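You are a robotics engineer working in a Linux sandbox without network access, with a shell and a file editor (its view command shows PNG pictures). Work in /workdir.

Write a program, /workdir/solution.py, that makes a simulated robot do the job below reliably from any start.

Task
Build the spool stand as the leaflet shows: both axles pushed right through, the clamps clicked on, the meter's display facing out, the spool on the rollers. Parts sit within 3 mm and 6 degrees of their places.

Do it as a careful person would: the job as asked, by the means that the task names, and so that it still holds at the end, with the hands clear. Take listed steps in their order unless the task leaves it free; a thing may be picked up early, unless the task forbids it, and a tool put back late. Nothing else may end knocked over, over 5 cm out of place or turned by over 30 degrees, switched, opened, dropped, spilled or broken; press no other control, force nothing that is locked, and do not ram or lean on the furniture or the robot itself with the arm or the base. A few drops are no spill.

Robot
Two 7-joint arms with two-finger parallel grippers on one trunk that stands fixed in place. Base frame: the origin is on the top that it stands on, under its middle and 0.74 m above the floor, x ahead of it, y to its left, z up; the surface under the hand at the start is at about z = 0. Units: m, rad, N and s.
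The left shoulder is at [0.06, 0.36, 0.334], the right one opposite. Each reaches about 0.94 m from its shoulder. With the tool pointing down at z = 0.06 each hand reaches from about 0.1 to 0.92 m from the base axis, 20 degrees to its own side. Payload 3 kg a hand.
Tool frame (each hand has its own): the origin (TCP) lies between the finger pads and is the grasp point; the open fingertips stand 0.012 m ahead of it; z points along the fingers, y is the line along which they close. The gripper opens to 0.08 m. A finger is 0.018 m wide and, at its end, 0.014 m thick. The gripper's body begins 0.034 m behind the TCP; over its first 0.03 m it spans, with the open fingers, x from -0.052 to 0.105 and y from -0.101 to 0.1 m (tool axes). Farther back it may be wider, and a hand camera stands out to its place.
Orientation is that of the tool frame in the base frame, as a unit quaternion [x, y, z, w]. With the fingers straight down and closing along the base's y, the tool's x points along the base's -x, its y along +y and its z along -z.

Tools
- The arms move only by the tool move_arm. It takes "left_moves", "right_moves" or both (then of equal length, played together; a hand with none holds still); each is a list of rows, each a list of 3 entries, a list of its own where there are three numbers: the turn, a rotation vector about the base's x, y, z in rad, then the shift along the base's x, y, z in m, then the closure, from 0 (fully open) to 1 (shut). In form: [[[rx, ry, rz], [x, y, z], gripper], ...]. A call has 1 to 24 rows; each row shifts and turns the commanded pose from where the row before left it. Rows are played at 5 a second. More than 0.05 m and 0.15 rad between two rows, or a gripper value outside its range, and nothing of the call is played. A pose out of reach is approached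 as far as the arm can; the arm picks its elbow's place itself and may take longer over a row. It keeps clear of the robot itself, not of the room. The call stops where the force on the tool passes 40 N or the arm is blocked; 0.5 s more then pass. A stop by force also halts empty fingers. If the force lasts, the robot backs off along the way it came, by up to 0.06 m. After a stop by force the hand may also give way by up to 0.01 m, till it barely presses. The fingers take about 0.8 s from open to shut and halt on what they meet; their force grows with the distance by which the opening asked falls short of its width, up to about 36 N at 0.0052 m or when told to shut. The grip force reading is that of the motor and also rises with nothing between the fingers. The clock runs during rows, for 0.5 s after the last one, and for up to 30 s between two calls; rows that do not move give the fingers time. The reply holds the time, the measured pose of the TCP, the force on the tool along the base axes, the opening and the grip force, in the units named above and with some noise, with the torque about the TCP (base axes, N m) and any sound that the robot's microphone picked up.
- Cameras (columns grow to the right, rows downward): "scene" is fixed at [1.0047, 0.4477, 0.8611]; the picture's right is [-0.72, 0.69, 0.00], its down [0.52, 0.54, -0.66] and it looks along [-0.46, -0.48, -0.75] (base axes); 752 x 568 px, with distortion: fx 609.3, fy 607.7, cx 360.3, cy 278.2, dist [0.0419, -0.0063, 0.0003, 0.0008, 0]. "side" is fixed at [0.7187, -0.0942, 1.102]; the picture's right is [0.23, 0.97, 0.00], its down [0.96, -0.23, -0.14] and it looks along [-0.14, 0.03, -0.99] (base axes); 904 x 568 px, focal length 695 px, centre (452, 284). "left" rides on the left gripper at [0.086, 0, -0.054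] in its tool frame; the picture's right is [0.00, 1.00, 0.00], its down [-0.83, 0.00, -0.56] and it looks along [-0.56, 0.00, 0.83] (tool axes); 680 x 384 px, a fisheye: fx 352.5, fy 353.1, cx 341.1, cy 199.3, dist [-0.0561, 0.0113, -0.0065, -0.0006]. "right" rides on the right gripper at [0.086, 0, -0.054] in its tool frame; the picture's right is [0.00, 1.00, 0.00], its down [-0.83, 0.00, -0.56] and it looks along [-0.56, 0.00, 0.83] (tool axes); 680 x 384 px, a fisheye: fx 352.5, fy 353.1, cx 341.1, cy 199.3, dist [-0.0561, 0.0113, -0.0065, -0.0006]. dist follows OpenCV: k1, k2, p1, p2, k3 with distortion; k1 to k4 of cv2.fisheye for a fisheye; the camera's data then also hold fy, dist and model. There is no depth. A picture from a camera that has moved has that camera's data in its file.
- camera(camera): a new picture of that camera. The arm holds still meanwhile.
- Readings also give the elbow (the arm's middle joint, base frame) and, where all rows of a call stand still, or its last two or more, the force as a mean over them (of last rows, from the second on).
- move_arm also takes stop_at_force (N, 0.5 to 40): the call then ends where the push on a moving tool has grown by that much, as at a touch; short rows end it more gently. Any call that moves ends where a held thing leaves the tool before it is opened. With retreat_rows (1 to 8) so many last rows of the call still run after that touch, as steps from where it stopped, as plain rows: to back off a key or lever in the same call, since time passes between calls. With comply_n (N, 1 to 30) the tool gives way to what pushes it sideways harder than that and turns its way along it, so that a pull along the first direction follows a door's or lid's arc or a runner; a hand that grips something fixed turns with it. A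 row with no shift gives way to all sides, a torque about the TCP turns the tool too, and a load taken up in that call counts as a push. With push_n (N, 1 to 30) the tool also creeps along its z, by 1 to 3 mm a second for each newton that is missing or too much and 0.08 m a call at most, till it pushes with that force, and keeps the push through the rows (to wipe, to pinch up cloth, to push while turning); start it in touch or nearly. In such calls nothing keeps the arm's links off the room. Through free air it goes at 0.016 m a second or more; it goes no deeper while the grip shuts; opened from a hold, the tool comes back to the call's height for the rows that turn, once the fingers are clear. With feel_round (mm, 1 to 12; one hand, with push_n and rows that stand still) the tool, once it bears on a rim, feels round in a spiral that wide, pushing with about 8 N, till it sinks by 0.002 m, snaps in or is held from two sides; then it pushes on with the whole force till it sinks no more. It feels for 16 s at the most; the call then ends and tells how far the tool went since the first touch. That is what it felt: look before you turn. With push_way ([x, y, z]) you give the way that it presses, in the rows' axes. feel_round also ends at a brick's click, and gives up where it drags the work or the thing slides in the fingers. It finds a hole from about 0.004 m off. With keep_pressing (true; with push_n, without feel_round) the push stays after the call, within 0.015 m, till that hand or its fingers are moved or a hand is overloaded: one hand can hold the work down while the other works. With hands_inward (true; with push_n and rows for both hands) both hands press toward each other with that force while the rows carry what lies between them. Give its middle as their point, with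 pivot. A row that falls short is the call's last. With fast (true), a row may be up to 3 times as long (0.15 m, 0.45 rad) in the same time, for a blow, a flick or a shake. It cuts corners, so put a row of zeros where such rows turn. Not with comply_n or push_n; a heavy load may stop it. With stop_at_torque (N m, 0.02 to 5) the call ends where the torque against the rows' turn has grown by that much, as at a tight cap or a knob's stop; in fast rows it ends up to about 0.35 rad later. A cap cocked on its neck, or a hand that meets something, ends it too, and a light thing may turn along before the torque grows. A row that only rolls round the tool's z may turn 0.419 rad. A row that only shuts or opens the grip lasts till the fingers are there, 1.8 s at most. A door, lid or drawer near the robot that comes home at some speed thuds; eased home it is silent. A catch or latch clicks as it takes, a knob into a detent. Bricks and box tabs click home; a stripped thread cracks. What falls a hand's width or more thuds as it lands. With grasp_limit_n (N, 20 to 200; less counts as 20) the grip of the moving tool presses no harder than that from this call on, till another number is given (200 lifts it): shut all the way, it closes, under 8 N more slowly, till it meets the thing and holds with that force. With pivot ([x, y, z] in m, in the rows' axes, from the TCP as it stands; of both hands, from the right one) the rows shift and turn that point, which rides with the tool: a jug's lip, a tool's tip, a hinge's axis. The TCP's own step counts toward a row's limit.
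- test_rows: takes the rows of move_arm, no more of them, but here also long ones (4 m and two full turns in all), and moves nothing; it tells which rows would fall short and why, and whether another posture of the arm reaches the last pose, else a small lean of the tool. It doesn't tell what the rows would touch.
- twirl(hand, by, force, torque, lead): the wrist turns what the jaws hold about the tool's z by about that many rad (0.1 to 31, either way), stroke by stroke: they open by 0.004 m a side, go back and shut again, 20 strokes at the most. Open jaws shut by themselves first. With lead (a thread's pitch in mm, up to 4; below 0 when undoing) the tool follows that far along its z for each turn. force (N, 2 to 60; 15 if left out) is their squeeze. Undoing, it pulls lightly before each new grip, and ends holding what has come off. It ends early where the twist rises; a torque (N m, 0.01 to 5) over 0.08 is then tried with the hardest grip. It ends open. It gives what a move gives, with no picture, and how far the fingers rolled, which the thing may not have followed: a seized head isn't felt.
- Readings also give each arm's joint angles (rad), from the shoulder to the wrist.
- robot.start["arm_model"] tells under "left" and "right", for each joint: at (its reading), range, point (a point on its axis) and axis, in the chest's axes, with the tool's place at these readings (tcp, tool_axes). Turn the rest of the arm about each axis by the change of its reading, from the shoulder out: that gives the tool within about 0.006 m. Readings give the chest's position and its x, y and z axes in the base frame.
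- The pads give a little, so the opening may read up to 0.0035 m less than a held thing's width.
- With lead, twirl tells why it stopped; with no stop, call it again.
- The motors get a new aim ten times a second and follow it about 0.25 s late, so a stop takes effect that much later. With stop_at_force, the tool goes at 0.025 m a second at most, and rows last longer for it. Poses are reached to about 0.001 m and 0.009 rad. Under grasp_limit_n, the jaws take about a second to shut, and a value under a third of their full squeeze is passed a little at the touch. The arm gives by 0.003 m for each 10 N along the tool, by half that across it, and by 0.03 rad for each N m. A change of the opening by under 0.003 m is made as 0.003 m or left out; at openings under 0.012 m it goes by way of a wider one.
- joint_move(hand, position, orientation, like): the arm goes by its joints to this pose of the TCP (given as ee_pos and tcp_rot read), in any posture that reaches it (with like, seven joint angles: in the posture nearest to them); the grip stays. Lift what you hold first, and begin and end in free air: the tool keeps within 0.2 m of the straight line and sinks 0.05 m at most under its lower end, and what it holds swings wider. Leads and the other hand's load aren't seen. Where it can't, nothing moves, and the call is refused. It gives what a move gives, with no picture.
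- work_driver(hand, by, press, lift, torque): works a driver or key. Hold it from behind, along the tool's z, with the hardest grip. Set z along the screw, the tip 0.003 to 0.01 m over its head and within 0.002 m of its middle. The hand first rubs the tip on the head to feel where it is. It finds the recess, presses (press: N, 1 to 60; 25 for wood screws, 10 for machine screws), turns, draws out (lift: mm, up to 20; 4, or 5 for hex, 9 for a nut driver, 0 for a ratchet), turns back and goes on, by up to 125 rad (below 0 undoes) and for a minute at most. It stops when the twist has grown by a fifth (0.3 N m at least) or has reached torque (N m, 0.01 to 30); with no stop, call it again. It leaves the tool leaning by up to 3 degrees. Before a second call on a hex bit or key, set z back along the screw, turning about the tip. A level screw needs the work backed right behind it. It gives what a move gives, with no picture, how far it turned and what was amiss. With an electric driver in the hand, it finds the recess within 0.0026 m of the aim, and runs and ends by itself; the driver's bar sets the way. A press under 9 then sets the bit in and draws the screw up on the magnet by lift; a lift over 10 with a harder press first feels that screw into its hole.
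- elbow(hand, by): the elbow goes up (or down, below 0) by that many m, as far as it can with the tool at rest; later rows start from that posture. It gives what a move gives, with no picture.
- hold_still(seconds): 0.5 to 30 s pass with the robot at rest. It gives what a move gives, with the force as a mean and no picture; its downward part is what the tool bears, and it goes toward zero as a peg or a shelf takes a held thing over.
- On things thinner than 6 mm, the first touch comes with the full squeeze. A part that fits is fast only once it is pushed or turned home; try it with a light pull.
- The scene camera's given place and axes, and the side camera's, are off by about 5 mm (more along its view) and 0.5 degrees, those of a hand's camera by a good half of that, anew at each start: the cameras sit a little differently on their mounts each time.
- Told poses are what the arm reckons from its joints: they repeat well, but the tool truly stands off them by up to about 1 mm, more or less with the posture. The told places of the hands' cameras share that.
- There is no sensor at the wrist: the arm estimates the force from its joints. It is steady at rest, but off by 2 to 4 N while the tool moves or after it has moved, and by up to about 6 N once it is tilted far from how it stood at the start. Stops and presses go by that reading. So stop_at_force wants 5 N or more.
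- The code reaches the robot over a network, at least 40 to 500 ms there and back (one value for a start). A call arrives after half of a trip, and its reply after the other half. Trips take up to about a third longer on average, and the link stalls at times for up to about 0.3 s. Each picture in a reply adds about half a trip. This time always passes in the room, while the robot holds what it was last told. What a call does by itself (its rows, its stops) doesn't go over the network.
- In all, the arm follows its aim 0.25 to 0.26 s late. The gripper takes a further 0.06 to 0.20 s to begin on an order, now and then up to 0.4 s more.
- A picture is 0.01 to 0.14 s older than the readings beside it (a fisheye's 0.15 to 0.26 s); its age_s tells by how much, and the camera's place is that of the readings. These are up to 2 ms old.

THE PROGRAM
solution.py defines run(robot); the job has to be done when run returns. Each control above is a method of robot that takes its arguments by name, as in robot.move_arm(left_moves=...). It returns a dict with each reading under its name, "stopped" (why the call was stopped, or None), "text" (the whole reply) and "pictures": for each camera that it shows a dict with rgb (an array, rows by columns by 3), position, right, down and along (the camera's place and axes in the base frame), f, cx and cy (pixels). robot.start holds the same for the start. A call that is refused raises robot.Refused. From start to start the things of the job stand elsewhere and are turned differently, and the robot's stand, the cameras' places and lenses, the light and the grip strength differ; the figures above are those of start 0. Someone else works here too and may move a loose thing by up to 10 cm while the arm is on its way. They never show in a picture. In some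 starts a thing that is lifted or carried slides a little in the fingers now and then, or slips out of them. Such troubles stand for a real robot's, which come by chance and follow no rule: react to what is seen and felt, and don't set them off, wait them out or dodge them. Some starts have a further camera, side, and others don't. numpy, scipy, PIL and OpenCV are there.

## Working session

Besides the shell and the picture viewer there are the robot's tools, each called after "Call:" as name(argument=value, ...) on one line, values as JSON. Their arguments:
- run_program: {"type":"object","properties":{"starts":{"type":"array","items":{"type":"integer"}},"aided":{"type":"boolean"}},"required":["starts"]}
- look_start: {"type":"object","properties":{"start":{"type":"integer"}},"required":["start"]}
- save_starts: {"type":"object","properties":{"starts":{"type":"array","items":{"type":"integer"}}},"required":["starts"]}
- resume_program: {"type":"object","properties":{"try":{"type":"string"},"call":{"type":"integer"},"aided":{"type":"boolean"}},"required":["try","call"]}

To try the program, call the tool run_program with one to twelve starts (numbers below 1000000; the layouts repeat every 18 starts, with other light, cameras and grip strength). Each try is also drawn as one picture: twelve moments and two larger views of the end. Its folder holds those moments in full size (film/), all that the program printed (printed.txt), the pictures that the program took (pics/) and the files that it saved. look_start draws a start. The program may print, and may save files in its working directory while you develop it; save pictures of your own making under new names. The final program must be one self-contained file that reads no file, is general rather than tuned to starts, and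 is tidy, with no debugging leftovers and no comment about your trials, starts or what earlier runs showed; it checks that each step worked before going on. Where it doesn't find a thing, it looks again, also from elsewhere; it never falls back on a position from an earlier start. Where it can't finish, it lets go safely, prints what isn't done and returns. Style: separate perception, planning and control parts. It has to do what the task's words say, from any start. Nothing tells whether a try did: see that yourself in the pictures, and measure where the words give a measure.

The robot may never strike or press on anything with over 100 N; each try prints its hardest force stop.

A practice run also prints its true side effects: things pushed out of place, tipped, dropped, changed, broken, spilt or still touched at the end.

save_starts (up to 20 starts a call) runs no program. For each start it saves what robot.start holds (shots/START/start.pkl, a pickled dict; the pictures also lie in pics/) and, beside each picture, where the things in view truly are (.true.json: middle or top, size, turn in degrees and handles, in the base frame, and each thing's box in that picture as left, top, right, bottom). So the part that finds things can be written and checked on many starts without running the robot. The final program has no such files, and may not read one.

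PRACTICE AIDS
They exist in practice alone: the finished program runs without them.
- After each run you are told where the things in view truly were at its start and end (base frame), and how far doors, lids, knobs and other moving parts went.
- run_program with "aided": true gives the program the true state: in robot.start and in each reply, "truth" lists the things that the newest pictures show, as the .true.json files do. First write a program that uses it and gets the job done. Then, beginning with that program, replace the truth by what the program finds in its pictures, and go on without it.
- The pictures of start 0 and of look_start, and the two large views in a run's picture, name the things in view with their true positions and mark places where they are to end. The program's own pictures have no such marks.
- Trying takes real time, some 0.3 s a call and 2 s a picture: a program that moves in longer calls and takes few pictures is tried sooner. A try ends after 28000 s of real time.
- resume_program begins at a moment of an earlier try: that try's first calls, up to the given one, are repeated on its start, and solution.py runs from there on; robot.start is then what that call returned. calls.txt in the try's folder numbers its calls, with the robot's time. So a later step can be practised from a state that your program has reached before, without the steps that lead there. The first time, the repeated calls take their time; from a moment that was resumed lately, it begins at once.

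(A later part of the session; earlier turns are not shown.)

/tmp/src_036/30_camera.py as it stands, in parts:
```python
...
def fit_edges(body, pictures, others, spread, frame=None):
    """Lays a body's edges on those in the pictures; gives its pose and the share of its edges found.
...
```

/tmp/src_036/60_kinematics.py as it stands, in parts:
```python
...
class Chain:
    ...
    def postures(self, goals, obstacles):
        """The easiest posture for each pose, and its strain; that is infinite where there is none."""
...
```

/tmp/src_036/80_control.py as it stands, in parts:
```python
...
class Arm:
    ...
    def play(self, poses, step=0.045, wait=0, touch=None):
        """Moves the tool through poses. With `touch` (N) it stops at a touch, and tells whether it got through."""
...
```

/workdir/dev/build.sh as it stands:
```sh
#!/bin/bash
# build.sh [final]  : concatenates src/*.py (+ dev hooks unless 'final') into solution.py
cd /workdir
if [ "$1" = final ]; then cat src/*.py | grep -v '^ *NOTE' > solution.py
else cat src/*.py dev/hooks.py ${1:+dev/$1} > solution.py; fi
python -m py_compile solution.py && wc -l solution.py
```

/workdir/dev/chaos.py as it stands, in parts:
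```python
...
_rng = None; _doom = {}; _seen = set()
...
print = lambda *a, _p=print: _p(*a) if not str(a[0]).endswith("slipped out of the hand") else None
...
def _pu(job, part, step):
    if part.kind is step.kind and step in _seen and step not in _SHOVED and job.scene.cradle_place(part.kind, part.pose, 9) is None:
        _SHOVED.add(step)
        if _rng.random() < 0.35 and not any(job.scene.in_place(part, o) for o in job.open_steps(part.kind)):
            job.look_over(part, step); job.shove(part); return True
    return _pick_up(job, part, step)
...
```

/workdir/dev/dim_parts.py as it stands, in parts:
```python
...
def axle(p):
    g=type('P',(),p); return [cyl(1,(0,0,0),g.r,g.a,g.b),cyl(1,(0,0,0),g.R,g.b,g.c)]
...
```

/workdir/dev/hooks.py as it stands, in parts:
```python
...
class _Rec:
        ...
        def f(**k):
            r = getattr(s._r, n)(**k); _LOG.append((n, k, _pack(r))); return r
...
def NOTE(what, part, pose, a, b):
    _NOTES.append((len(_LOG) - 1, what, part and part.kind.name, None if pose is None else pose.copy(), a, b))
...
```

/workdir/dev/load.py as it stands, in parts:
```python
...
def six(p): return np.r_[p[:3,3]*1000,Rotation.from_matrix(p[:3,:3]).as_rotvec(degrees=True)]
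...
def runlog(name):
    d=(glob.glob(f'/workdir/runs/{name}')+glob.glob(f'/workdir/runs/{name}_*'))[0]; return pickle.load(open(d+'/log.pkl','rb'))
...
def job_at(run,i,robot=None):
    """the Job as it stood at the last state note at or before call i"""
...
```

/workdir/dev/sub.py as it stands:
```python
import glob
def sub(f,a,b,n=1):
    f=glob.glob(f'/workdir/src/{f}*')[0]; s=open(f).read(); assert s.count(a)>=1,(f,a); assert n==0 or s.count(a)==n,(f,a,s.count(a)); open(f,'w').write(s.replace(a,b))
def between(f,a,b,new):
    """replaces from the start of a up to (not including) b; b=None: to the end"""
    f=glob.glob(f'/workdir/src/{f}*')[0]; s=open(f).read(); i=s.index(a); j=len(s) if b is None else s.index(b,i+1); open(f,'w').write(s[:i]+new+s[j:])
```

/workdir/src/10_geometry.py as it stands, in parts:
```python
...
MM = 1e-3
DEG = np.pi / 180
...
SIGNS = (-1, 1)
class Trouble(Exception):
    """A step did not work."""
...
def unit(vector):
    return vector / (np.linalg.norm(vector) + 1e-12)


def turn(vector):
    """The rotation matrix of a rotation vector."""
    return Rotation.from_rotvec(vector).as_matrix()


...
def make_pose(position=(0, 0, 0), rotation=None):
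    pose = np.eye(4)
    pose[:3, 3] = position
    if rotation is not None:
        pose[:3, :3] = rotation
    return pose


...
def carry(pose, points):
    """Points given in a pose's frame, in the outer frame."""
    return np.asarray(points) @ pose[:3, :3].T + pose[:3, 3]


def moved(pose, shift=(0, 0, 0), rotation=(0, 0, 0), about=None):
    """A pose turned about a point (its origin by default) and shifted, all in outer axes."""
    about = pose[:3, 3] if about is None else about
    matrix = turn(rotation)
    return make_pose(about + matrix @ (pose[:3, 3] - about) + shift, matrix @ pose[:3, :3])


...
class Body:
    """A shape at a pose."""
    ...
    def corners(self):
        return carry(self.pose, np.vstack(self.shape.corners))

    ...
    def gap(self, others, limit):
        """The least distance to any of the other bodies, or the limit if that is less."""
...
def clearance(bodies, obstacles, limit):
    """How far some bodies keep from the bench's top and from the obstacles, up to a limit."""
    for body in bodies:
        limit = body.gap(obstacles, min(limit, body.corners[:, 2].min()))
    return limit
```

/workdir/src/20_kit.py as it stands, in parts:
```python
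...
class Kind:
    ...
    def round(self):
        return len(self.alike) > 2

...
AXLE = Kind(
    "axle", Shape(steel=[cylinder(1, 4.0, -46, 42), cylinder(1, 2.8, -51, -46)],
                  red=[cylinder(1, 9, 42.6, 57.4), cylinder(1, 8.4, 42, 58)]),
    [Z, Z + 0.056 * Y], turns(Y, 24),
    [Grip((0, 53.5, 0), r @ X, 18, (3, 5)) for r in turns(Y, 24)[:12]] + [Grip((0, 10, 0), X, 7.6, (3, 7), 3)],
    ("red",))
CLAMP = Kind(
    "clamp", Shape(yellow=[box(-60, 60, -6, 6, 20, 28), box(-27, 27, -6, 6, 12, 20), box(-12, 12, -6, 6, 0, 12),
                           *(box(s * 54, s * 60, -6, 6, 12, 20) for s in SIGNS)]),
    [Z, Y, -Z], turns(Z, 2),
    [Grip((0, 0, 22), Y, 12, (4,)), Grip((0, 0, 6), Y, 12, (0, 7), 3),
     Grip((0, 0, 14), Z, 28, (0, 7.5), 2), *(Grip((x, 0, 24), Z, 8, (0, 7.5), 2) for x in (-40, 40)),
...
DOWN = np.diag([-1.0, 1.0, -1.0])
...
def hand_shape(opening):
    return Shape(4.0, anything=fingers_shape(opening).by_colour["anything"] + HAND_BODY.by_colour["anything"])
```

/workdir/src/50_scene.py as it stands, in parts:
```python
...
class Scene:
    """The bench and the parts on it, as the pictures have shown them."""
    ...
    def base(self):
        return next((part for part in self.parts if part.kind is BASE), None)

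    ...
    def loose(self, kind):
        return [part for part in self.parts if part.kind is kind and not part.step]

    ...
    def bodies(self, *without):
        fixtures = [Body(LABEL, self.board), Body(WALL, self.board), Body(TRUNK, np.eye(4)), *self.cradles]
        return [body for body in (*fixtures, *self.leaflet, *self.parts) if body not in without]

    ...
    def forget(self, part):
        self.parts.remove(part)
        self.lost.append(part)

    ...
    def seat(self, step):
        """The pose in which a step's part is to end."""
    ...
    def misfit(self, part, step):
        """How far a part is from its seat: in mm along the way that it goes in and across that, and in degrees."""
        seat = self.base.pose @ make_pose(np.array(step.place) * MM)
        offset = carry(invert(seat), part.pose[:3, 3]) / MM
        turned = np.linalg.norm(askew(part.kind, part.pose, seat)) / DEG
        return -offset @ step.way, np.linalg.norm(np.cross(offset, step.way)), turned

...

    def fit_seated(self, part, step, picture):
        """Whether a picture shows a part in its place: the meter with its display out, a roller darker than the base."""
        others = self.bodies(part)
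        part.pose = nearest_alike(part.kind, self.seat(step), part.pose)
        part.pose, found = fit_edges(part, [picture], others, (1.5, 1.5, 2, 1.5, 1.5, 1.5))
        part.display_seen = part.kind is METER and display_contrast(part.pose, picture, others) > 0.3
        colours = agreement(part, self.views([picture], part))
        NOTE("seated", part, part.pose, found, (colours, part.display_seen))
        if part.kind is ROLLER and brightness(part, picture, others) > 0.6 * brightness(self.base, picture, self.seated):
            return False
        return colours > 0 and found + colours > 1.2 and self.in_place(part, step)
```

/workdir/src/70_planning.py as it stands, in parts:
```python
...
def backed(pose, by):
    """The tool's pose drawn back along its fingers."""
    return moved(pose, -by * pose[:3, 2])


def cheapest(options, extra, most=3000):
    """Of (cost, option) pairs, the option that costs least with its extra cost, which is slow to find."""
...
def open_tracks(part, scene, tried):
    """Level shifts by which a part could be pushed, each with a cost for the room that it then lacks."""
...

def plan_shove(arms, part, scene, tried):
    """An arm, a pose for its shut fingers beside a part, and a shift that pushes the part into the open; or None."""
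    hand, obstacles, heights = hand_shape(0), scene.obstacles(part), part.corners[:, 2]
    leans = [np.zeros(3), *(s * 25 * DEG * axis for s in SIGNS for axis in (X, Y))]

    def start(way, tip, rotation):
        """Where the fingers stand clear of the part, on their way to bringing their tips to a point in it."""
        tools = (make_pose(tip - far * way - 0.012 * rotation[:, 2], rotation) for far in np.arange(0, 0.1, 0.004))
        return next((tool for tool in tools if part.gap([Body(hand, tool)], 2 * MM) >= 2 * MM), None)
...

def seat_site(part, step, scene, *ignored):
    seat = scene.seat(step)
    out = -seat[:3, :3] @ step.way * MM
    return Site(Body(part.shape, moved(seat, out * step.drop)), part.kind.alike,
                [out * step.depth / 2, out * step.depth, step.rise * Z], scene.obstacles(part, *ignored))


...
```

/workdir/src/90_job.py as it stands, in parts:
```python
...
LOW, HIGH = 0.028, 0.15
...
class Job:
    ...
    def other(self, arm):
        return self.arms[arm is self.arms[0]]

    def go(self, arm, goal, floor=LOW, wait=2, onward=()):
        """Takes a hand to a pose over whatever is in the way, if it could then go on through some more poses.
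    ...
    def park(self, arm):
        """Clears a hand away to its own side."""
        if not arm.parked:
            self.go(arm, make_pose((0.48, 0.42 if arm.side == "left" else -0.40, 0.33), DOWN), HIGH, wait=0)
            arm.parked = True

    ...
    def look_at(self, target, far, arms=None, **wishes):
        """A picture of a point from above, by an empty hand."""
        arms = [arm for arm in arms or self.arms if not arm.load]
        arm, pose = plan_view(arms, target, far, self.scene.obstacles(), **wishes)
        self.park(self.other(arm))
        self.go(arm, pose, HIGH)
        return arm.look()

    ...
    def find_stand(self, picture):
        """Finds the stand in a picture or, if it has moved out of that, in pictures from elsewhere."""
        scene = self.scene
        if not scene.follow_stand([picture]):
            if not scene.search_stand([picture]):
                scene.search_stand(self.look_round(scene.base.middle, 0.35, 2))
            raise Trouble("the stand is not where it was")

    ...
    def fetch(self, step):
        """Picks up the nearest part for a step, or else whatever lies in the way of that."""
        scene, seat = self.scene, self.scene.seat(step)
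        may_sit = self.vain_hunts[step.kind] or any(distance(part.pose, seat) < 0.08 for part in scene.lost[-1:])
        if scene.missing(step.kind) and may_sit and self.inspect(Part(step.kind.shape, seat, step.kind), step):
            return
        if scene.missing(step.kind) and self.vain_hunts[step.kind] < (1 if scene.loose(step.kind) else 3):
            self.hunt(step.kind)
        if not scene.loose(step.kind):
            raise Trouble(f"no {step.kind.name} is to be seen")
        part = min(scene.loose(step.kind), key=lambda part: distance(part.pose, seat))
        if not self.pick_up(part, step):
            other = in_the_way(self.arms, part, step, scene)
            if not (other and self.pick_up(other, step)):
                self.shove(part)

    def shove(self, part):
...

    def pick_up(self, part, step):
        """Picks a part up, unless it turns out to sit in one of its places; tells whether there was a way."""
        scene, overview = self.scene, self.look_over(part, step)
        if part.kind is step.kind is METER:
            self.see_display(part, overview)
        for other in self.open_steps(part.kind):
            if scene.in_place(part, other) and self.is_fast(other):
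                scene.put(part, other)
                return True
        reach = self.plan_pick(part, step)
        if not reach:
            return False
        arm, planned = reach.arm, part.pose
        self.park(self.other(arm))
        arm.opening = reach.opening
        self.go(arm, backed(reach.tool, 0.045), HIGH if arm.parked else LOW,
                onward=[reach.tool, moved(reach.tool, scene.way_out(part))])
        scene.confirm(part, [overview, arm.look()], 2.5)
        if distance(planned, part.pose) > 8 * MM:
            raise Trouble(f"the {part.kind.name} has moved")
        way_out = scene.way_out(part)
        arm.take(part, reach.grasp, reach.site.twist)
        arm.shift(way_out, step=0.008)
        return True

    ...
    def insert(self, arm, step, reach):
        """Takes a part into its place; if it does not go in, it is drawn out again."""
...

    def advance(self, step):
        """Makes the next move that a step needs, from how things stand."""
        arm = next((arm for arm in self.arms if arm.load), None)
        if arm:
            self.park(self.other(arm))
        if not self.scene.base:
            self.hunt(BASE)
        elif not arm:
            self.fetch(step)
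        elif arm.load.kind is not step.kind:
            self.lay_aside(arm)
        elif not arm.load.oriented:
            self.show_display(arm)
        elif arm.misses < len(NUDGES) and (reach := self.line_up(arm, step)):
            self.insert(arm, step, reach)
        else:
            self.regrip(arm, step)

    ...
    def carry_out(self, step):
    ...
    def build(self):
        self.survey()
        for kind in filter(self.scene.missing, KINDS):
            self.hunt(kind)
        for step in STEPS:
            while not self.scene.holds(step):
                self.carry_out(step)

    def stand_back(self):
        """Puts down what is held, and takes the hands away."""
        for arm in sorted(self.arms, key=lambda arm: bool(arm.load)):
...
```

```bash
cd /workdir && export OMP_NUM_THREADS=1 && python - <<'E'
import sys; sys.path.insert(0,'dev')
from sub import *
between('70','def plan_shove','def seat_site','''def plan_shove(arms, part, tracks, scene):
    """An arm, a pose of its shut fingers 2 mm from a part, and a shift that pushes that along a track; or None."""
    hand, obstacles, heights = hand_shape(0), scene.obstacles(part), part.corners[:, 2]
    leans = [np.zeros(3), *(s * 25 * DEG * axis for s in SIGNS for axis in (X, Y))]

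    def start(way, tip, rotation):
        """The tool's pose drawn back from where its tip is in the part, until it is clear of that."""
        tool = backed(make_pose(tip, rotation), 0.012)
        while (gap := part.gap([Body(hand, tool)], 3 * MM)) < 1.8 * MM:
            tool = moved(tool, (gap - 2 * MM) * way)
        return tool

    def blocked(option):
        arm, shift, tip, rotation = option
        tool = start(unit(shift), tip, rotation)
        coming = [Body(hand, backed(tool, by)) for by in (0.015, 0.045)]
        going = [Body(hand, moved(tool, share * shift)) for share in (0, 0.25, 0.5, 0.75, 1)]
        if (part.gap([Body(hand, moved(tool, 8 * MM * unit(shift)))], MM) > 0
                or clearance(going, obstacles, MM) < MM or clearance(coming, [part, *obstacles], MM) < MM):
            return np.inf
        return arm.chain.postures(np.array([tool, coming[1].pose]), obstacles)[1].mean()

    options = []
    for (cost, shift), aside, share in itertools.product(tracks, (0, -0.6, 0.6), (0.3, 0.7)):
        tip = part.middle + aside * part.shape.radius * np.cross(Z, unit(shift))
        tip[2] = heights.min() + share * np.ptp(heights)
        facing = turn(np.arctan2(shift[1], shift[0]) * Z)
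        options += [(cost + abs(aside) + share + np.linalg.norm(lean), (arm, shift, tip, facing @ yaw @ turn(lean) @ DOWN))
                    for arm in arms for yaw in turns(Z, 4) for lean in leans]
    if option := cheapest(options, blocked, 6000):
        arm, shift, tip, rotation = option
        return arm, start(unit(shift), tip, rotation), shift
    return None


''')
between('90','''                self.shove(part)
''','    def pick_up','''                self.dislodge(part)

    def shove(self, arms, part, tracks):
        """Pushes a part along one of some tracks with shut fingers; gives the shift."""
        plan = plan_shove(arms, part, tracks, self.scene)
        NOTE("shove", part, part.pose, 0, plan and plan[1:])
        if not plan:
            raise Trouble(f"there is no way to get at the {part.kind.name}")
        arm, tool, shift = plan
        self.park(self.other(arm))
        arm.opening = 0
        self.go(arm, backed(tool, 0.045), HIGH if arm.parked else LOW, onward=[tool, moved(tool, shift)])
        if arm.play([tool], step=0.004, wait=1, touch=8):
            arm.shift(shift, step=np.linalg.norm(shift) / 8, wait=1, touch=6)
            arm.shift(-2 * MM * unit(shift))
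        arm.shift(-0.045 * arm.aim[:3, 2], step=0.012)
        return shift

    def dislodge(self, part):
        """Pushes a part that can't be gripped a little way into the open, where it has to be found again."""
        part.missed, tried = (), self.shoves[part.kind]
        tried.append(self.shove(self.arms, part, open_tracks(part, self.scene, tried)))
        self.scene.forget(part)

''')
sub('90','''    def advance(self, step):''','''    def home_axles(self):
        """Pushes the axles home again, if pressing a clamp on has drawn them out a little."""
        scene = self.scene
        for _ in range(6):
            with contextlib.suppress(Trouble):
                picture = self.look_at(carry(scene.base.pose, (0, 0.04, 0.045)), 0.24)
                self.find_stand(picture)
                axles = {scene.fit_axle(part, picture): part for part in scene.seated if part.kind is AXLE}
                out = max(axles)
                if out < 1.5:
                    return
                shift = -(out + 3.5) * MM * scene.base.pose[:3, 1]
                self.shove([arm for arm in self.arms if not arm.parked], axles[out], [(0, shift)])
        print("An axle may stand out a little.")

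    def advance(self, step):''')
sub('90','''                self.carry_out(step)
''','''                self.carry_out(step)
            if step.clicks:
                self.home_axles()
''')
sub('50','''    def fit_seated(self''','''    def fit_axle(self, axle, picture):
        """Fits a seated axle anew; gives by how many mm it stands out."""
        pose, found = fit_edges(axle, [picture], self.bodies(axle), (0.7, 2, 0.3, 0.1, 0.1, 0.3))
        axle.pose = pose if found > 0.5 else axle.pose
        NOTE("axle", axle, axle.pose, found, self.misfit(axle, axle.step))
        return self.misfit(axle, axle.step)[0]

    def fit_seated(self''')
E
sed -i 's/job.shove(part)/job.dislodge(part)/' dev/chaos.py
grep -n "def fit_edges" -A32 src/30_camera.py | head -60
cat > /tmp/a.py <<'E'
import sys; sys.path.insert(0,'/workdir/dev')
from t_plan import *
def T(name,f):
    t=time.time(); p=f(); print(name,'%.1fs'%(time.time()-t),p and (p[0].side,six(p[1]).round(1),p[2]*1000)); return p
for n in '037_start89','036_start88':
  log,notes=runlog(n); i=[q[0] for q in notes if q[1]=='state' and q[4]==12][-1]; job,_=job_at(n,i); s=job.scene
  for a in [p for p in s.seated if p.kind is AXLE]:
    for arm in job.arms: T('axle',lambda:plan_shove([arm],a,[(0,-6*MM*s.base.pose[:3,1])],s))
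job,step=job_at('037_start106',625); s=job.scene; part=s.loose(CLAMP)[0]
T('shove',lambda:plan_shove(job.arms,part,open_tracks(part,s,[]),s))
E
python /tmp/a.py
```

```text
93:def fit_edges(body, pictures, others, spread, frame=None):
94-    """Lays a body's edges on those in the pictures; gives its pose and the share of its edges found.
95-
96-    `spread` tells how far (mm along, then degrees about the axes of `frame`) the body may be from its
97-    pose. The search starts from many poses within that, and then narrows in on the best of them.
98-    """
99-    frame = make_pose(body.middle) if frame is None else frame
100-    spread = np.array(spread) * np.repeat([MM, DEG], 3)
101-    random = np.random.default_rng(0)
102-    change, found = np.zeros(6), 0.0
103-
104-    def changed():
105-        return frame @ make_pose(change[:3], turn(change[3:])) @ invert(frame) @ body.pose
106-
107-    for starts, share, most in ((120, 1.0, 160), (30, 0.25, 300), (1, 0.0, 700), (1, 0.0, 700)):
108-        views = [visible_edges(picture, Body(body.shape, changed()), others, frame, most) for picture in pictures]
109-        slopes = np.vstack([view[2] for view in views]) * spread
110-        if len(slopes) < 12:
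111-            return changed(), 0.0
112-        scatter = share * np.sqrt((slopes ** 2).sum(1).mean())
113-        steps = [find_steps(picture, *view[:2], np.clip(3 * scatter, 4, 48))
114-                 for picture, view in zip(pictures, views) if len(view[0])]
115-        places, weights = (np.hstack(column).astype(np.float32, "C") for column in zip(*steps))
116-        tries = random.normal(0, 1.2 * share, (starts, 6))
117-        tries[0] = 0
118-        trust = min(0.6, 150 / len(slopes))
119-        for width in np.geomspace(np.clip(scatter / 2.5, 1, 6), 1.2 if starts > 1 else 0.7, 7):
120-            misses = places - (tries @ slopes.T).astype(np.float32)[:, None]
121-            pulls = weights * np.exp(-0.5 * (misses / np.float32(width)) ** 2)
122-            total = pulls.sum(1)
123-            weighted = (trust / width * total / (total + 0.3))[..., None] * slopes
124-            pull = np.einsum("kmi,km->ki", weighted, (pulls * misses).sum(1) / (total + 1e-9))
125-            pull -= tries + change / spread
axle 1.2s ('left', array([ 459.8,   64.2,   60.1,    0.3, -180. ,   -0. ]), array([ 0.02, -6.  ,  0.  ]))
axle 1.2s ('right', array([ 459.8,   59. ,   60.1,  127.5, -127. ,    0. ]), array([ 0.02, -6.  ,  0.  ]))
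axle 1.2s ('left', array([ 539.5,   64.6,   60.1,    0.3, -180. ,   -0. ]), array([ 0.02, -6.  ,  0.  ]))
axle 1.2s ('right', array([ 539.5,   64.6,   60.1,    0.3, -180. ,   -0. ]), array([ 0.02, -6.  ,  0.  ]))
axle 1.3s ('left', array([351.8,  18. ,  60.2, 166.3,  69. ,   0. ]), array([ 4.25, -4.24,  0.  ]))
axle 1.3s ('right', array([ 351.8,   18. ,   60.2,   69. , -166.3,   -0. ]), array([ 4.25, -4.24,  0.  ]))
axle 1.2s ('left', array([408.2,  74.4,  60.2, 166.3,  69. ,   0. ]), array([ 4.25, -4.24,  0.  ]))
axle 1.2s ('right', array([ 408.2,   74.4,   60.2,   69. , -166.3,   -0. ]), array([ 4.25, -4.24,  0.  ]))
shove 74.5s ('left', array([ 535.7,  -14.6,   27.2, -144.4,  -59.9,   13.3]), array([-35.33, -35.38,  -0.  ]))
```

```bash
cd /workdir && export OMP_NUM_THREADS=1 && python - <<'E'
import sys; sys.path.insert(0,'dev')
from sub import *
sub('50','''        pose, found = fit_edges(axle, [picture], self.bodies(axle), (0.7, 2, 0.3, 0.1, 0.1, 0.3))
        axle.pose = pose if found > 0.5 else axle.pose
''','''        seat = self.seat(axle.step)
        pose, found = fit_edges(Body(axle.shape, seat), [picture], self.bodies(axle), (0.7, 2, 0.3, 0.1, 0.1, 0.3), seat)
        axle.pose = pose if found > 0.5 else seat
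''')
E
cat >> dev/chaos.py <<'E'
_fit_axle = Scene.fit_axle; _FA = []
def _fa(s, a, p):
    _FA.append(0); out = _fit_axle(s, a, p)
    return max(out, 1.6) if len(_FA) == 5 - 2 * (_rng.random() < .5) - 1 else out
Scene.fit_axle = _fa
E
dev/build.sh chaos.py
```

```text
2427 solution.py
```

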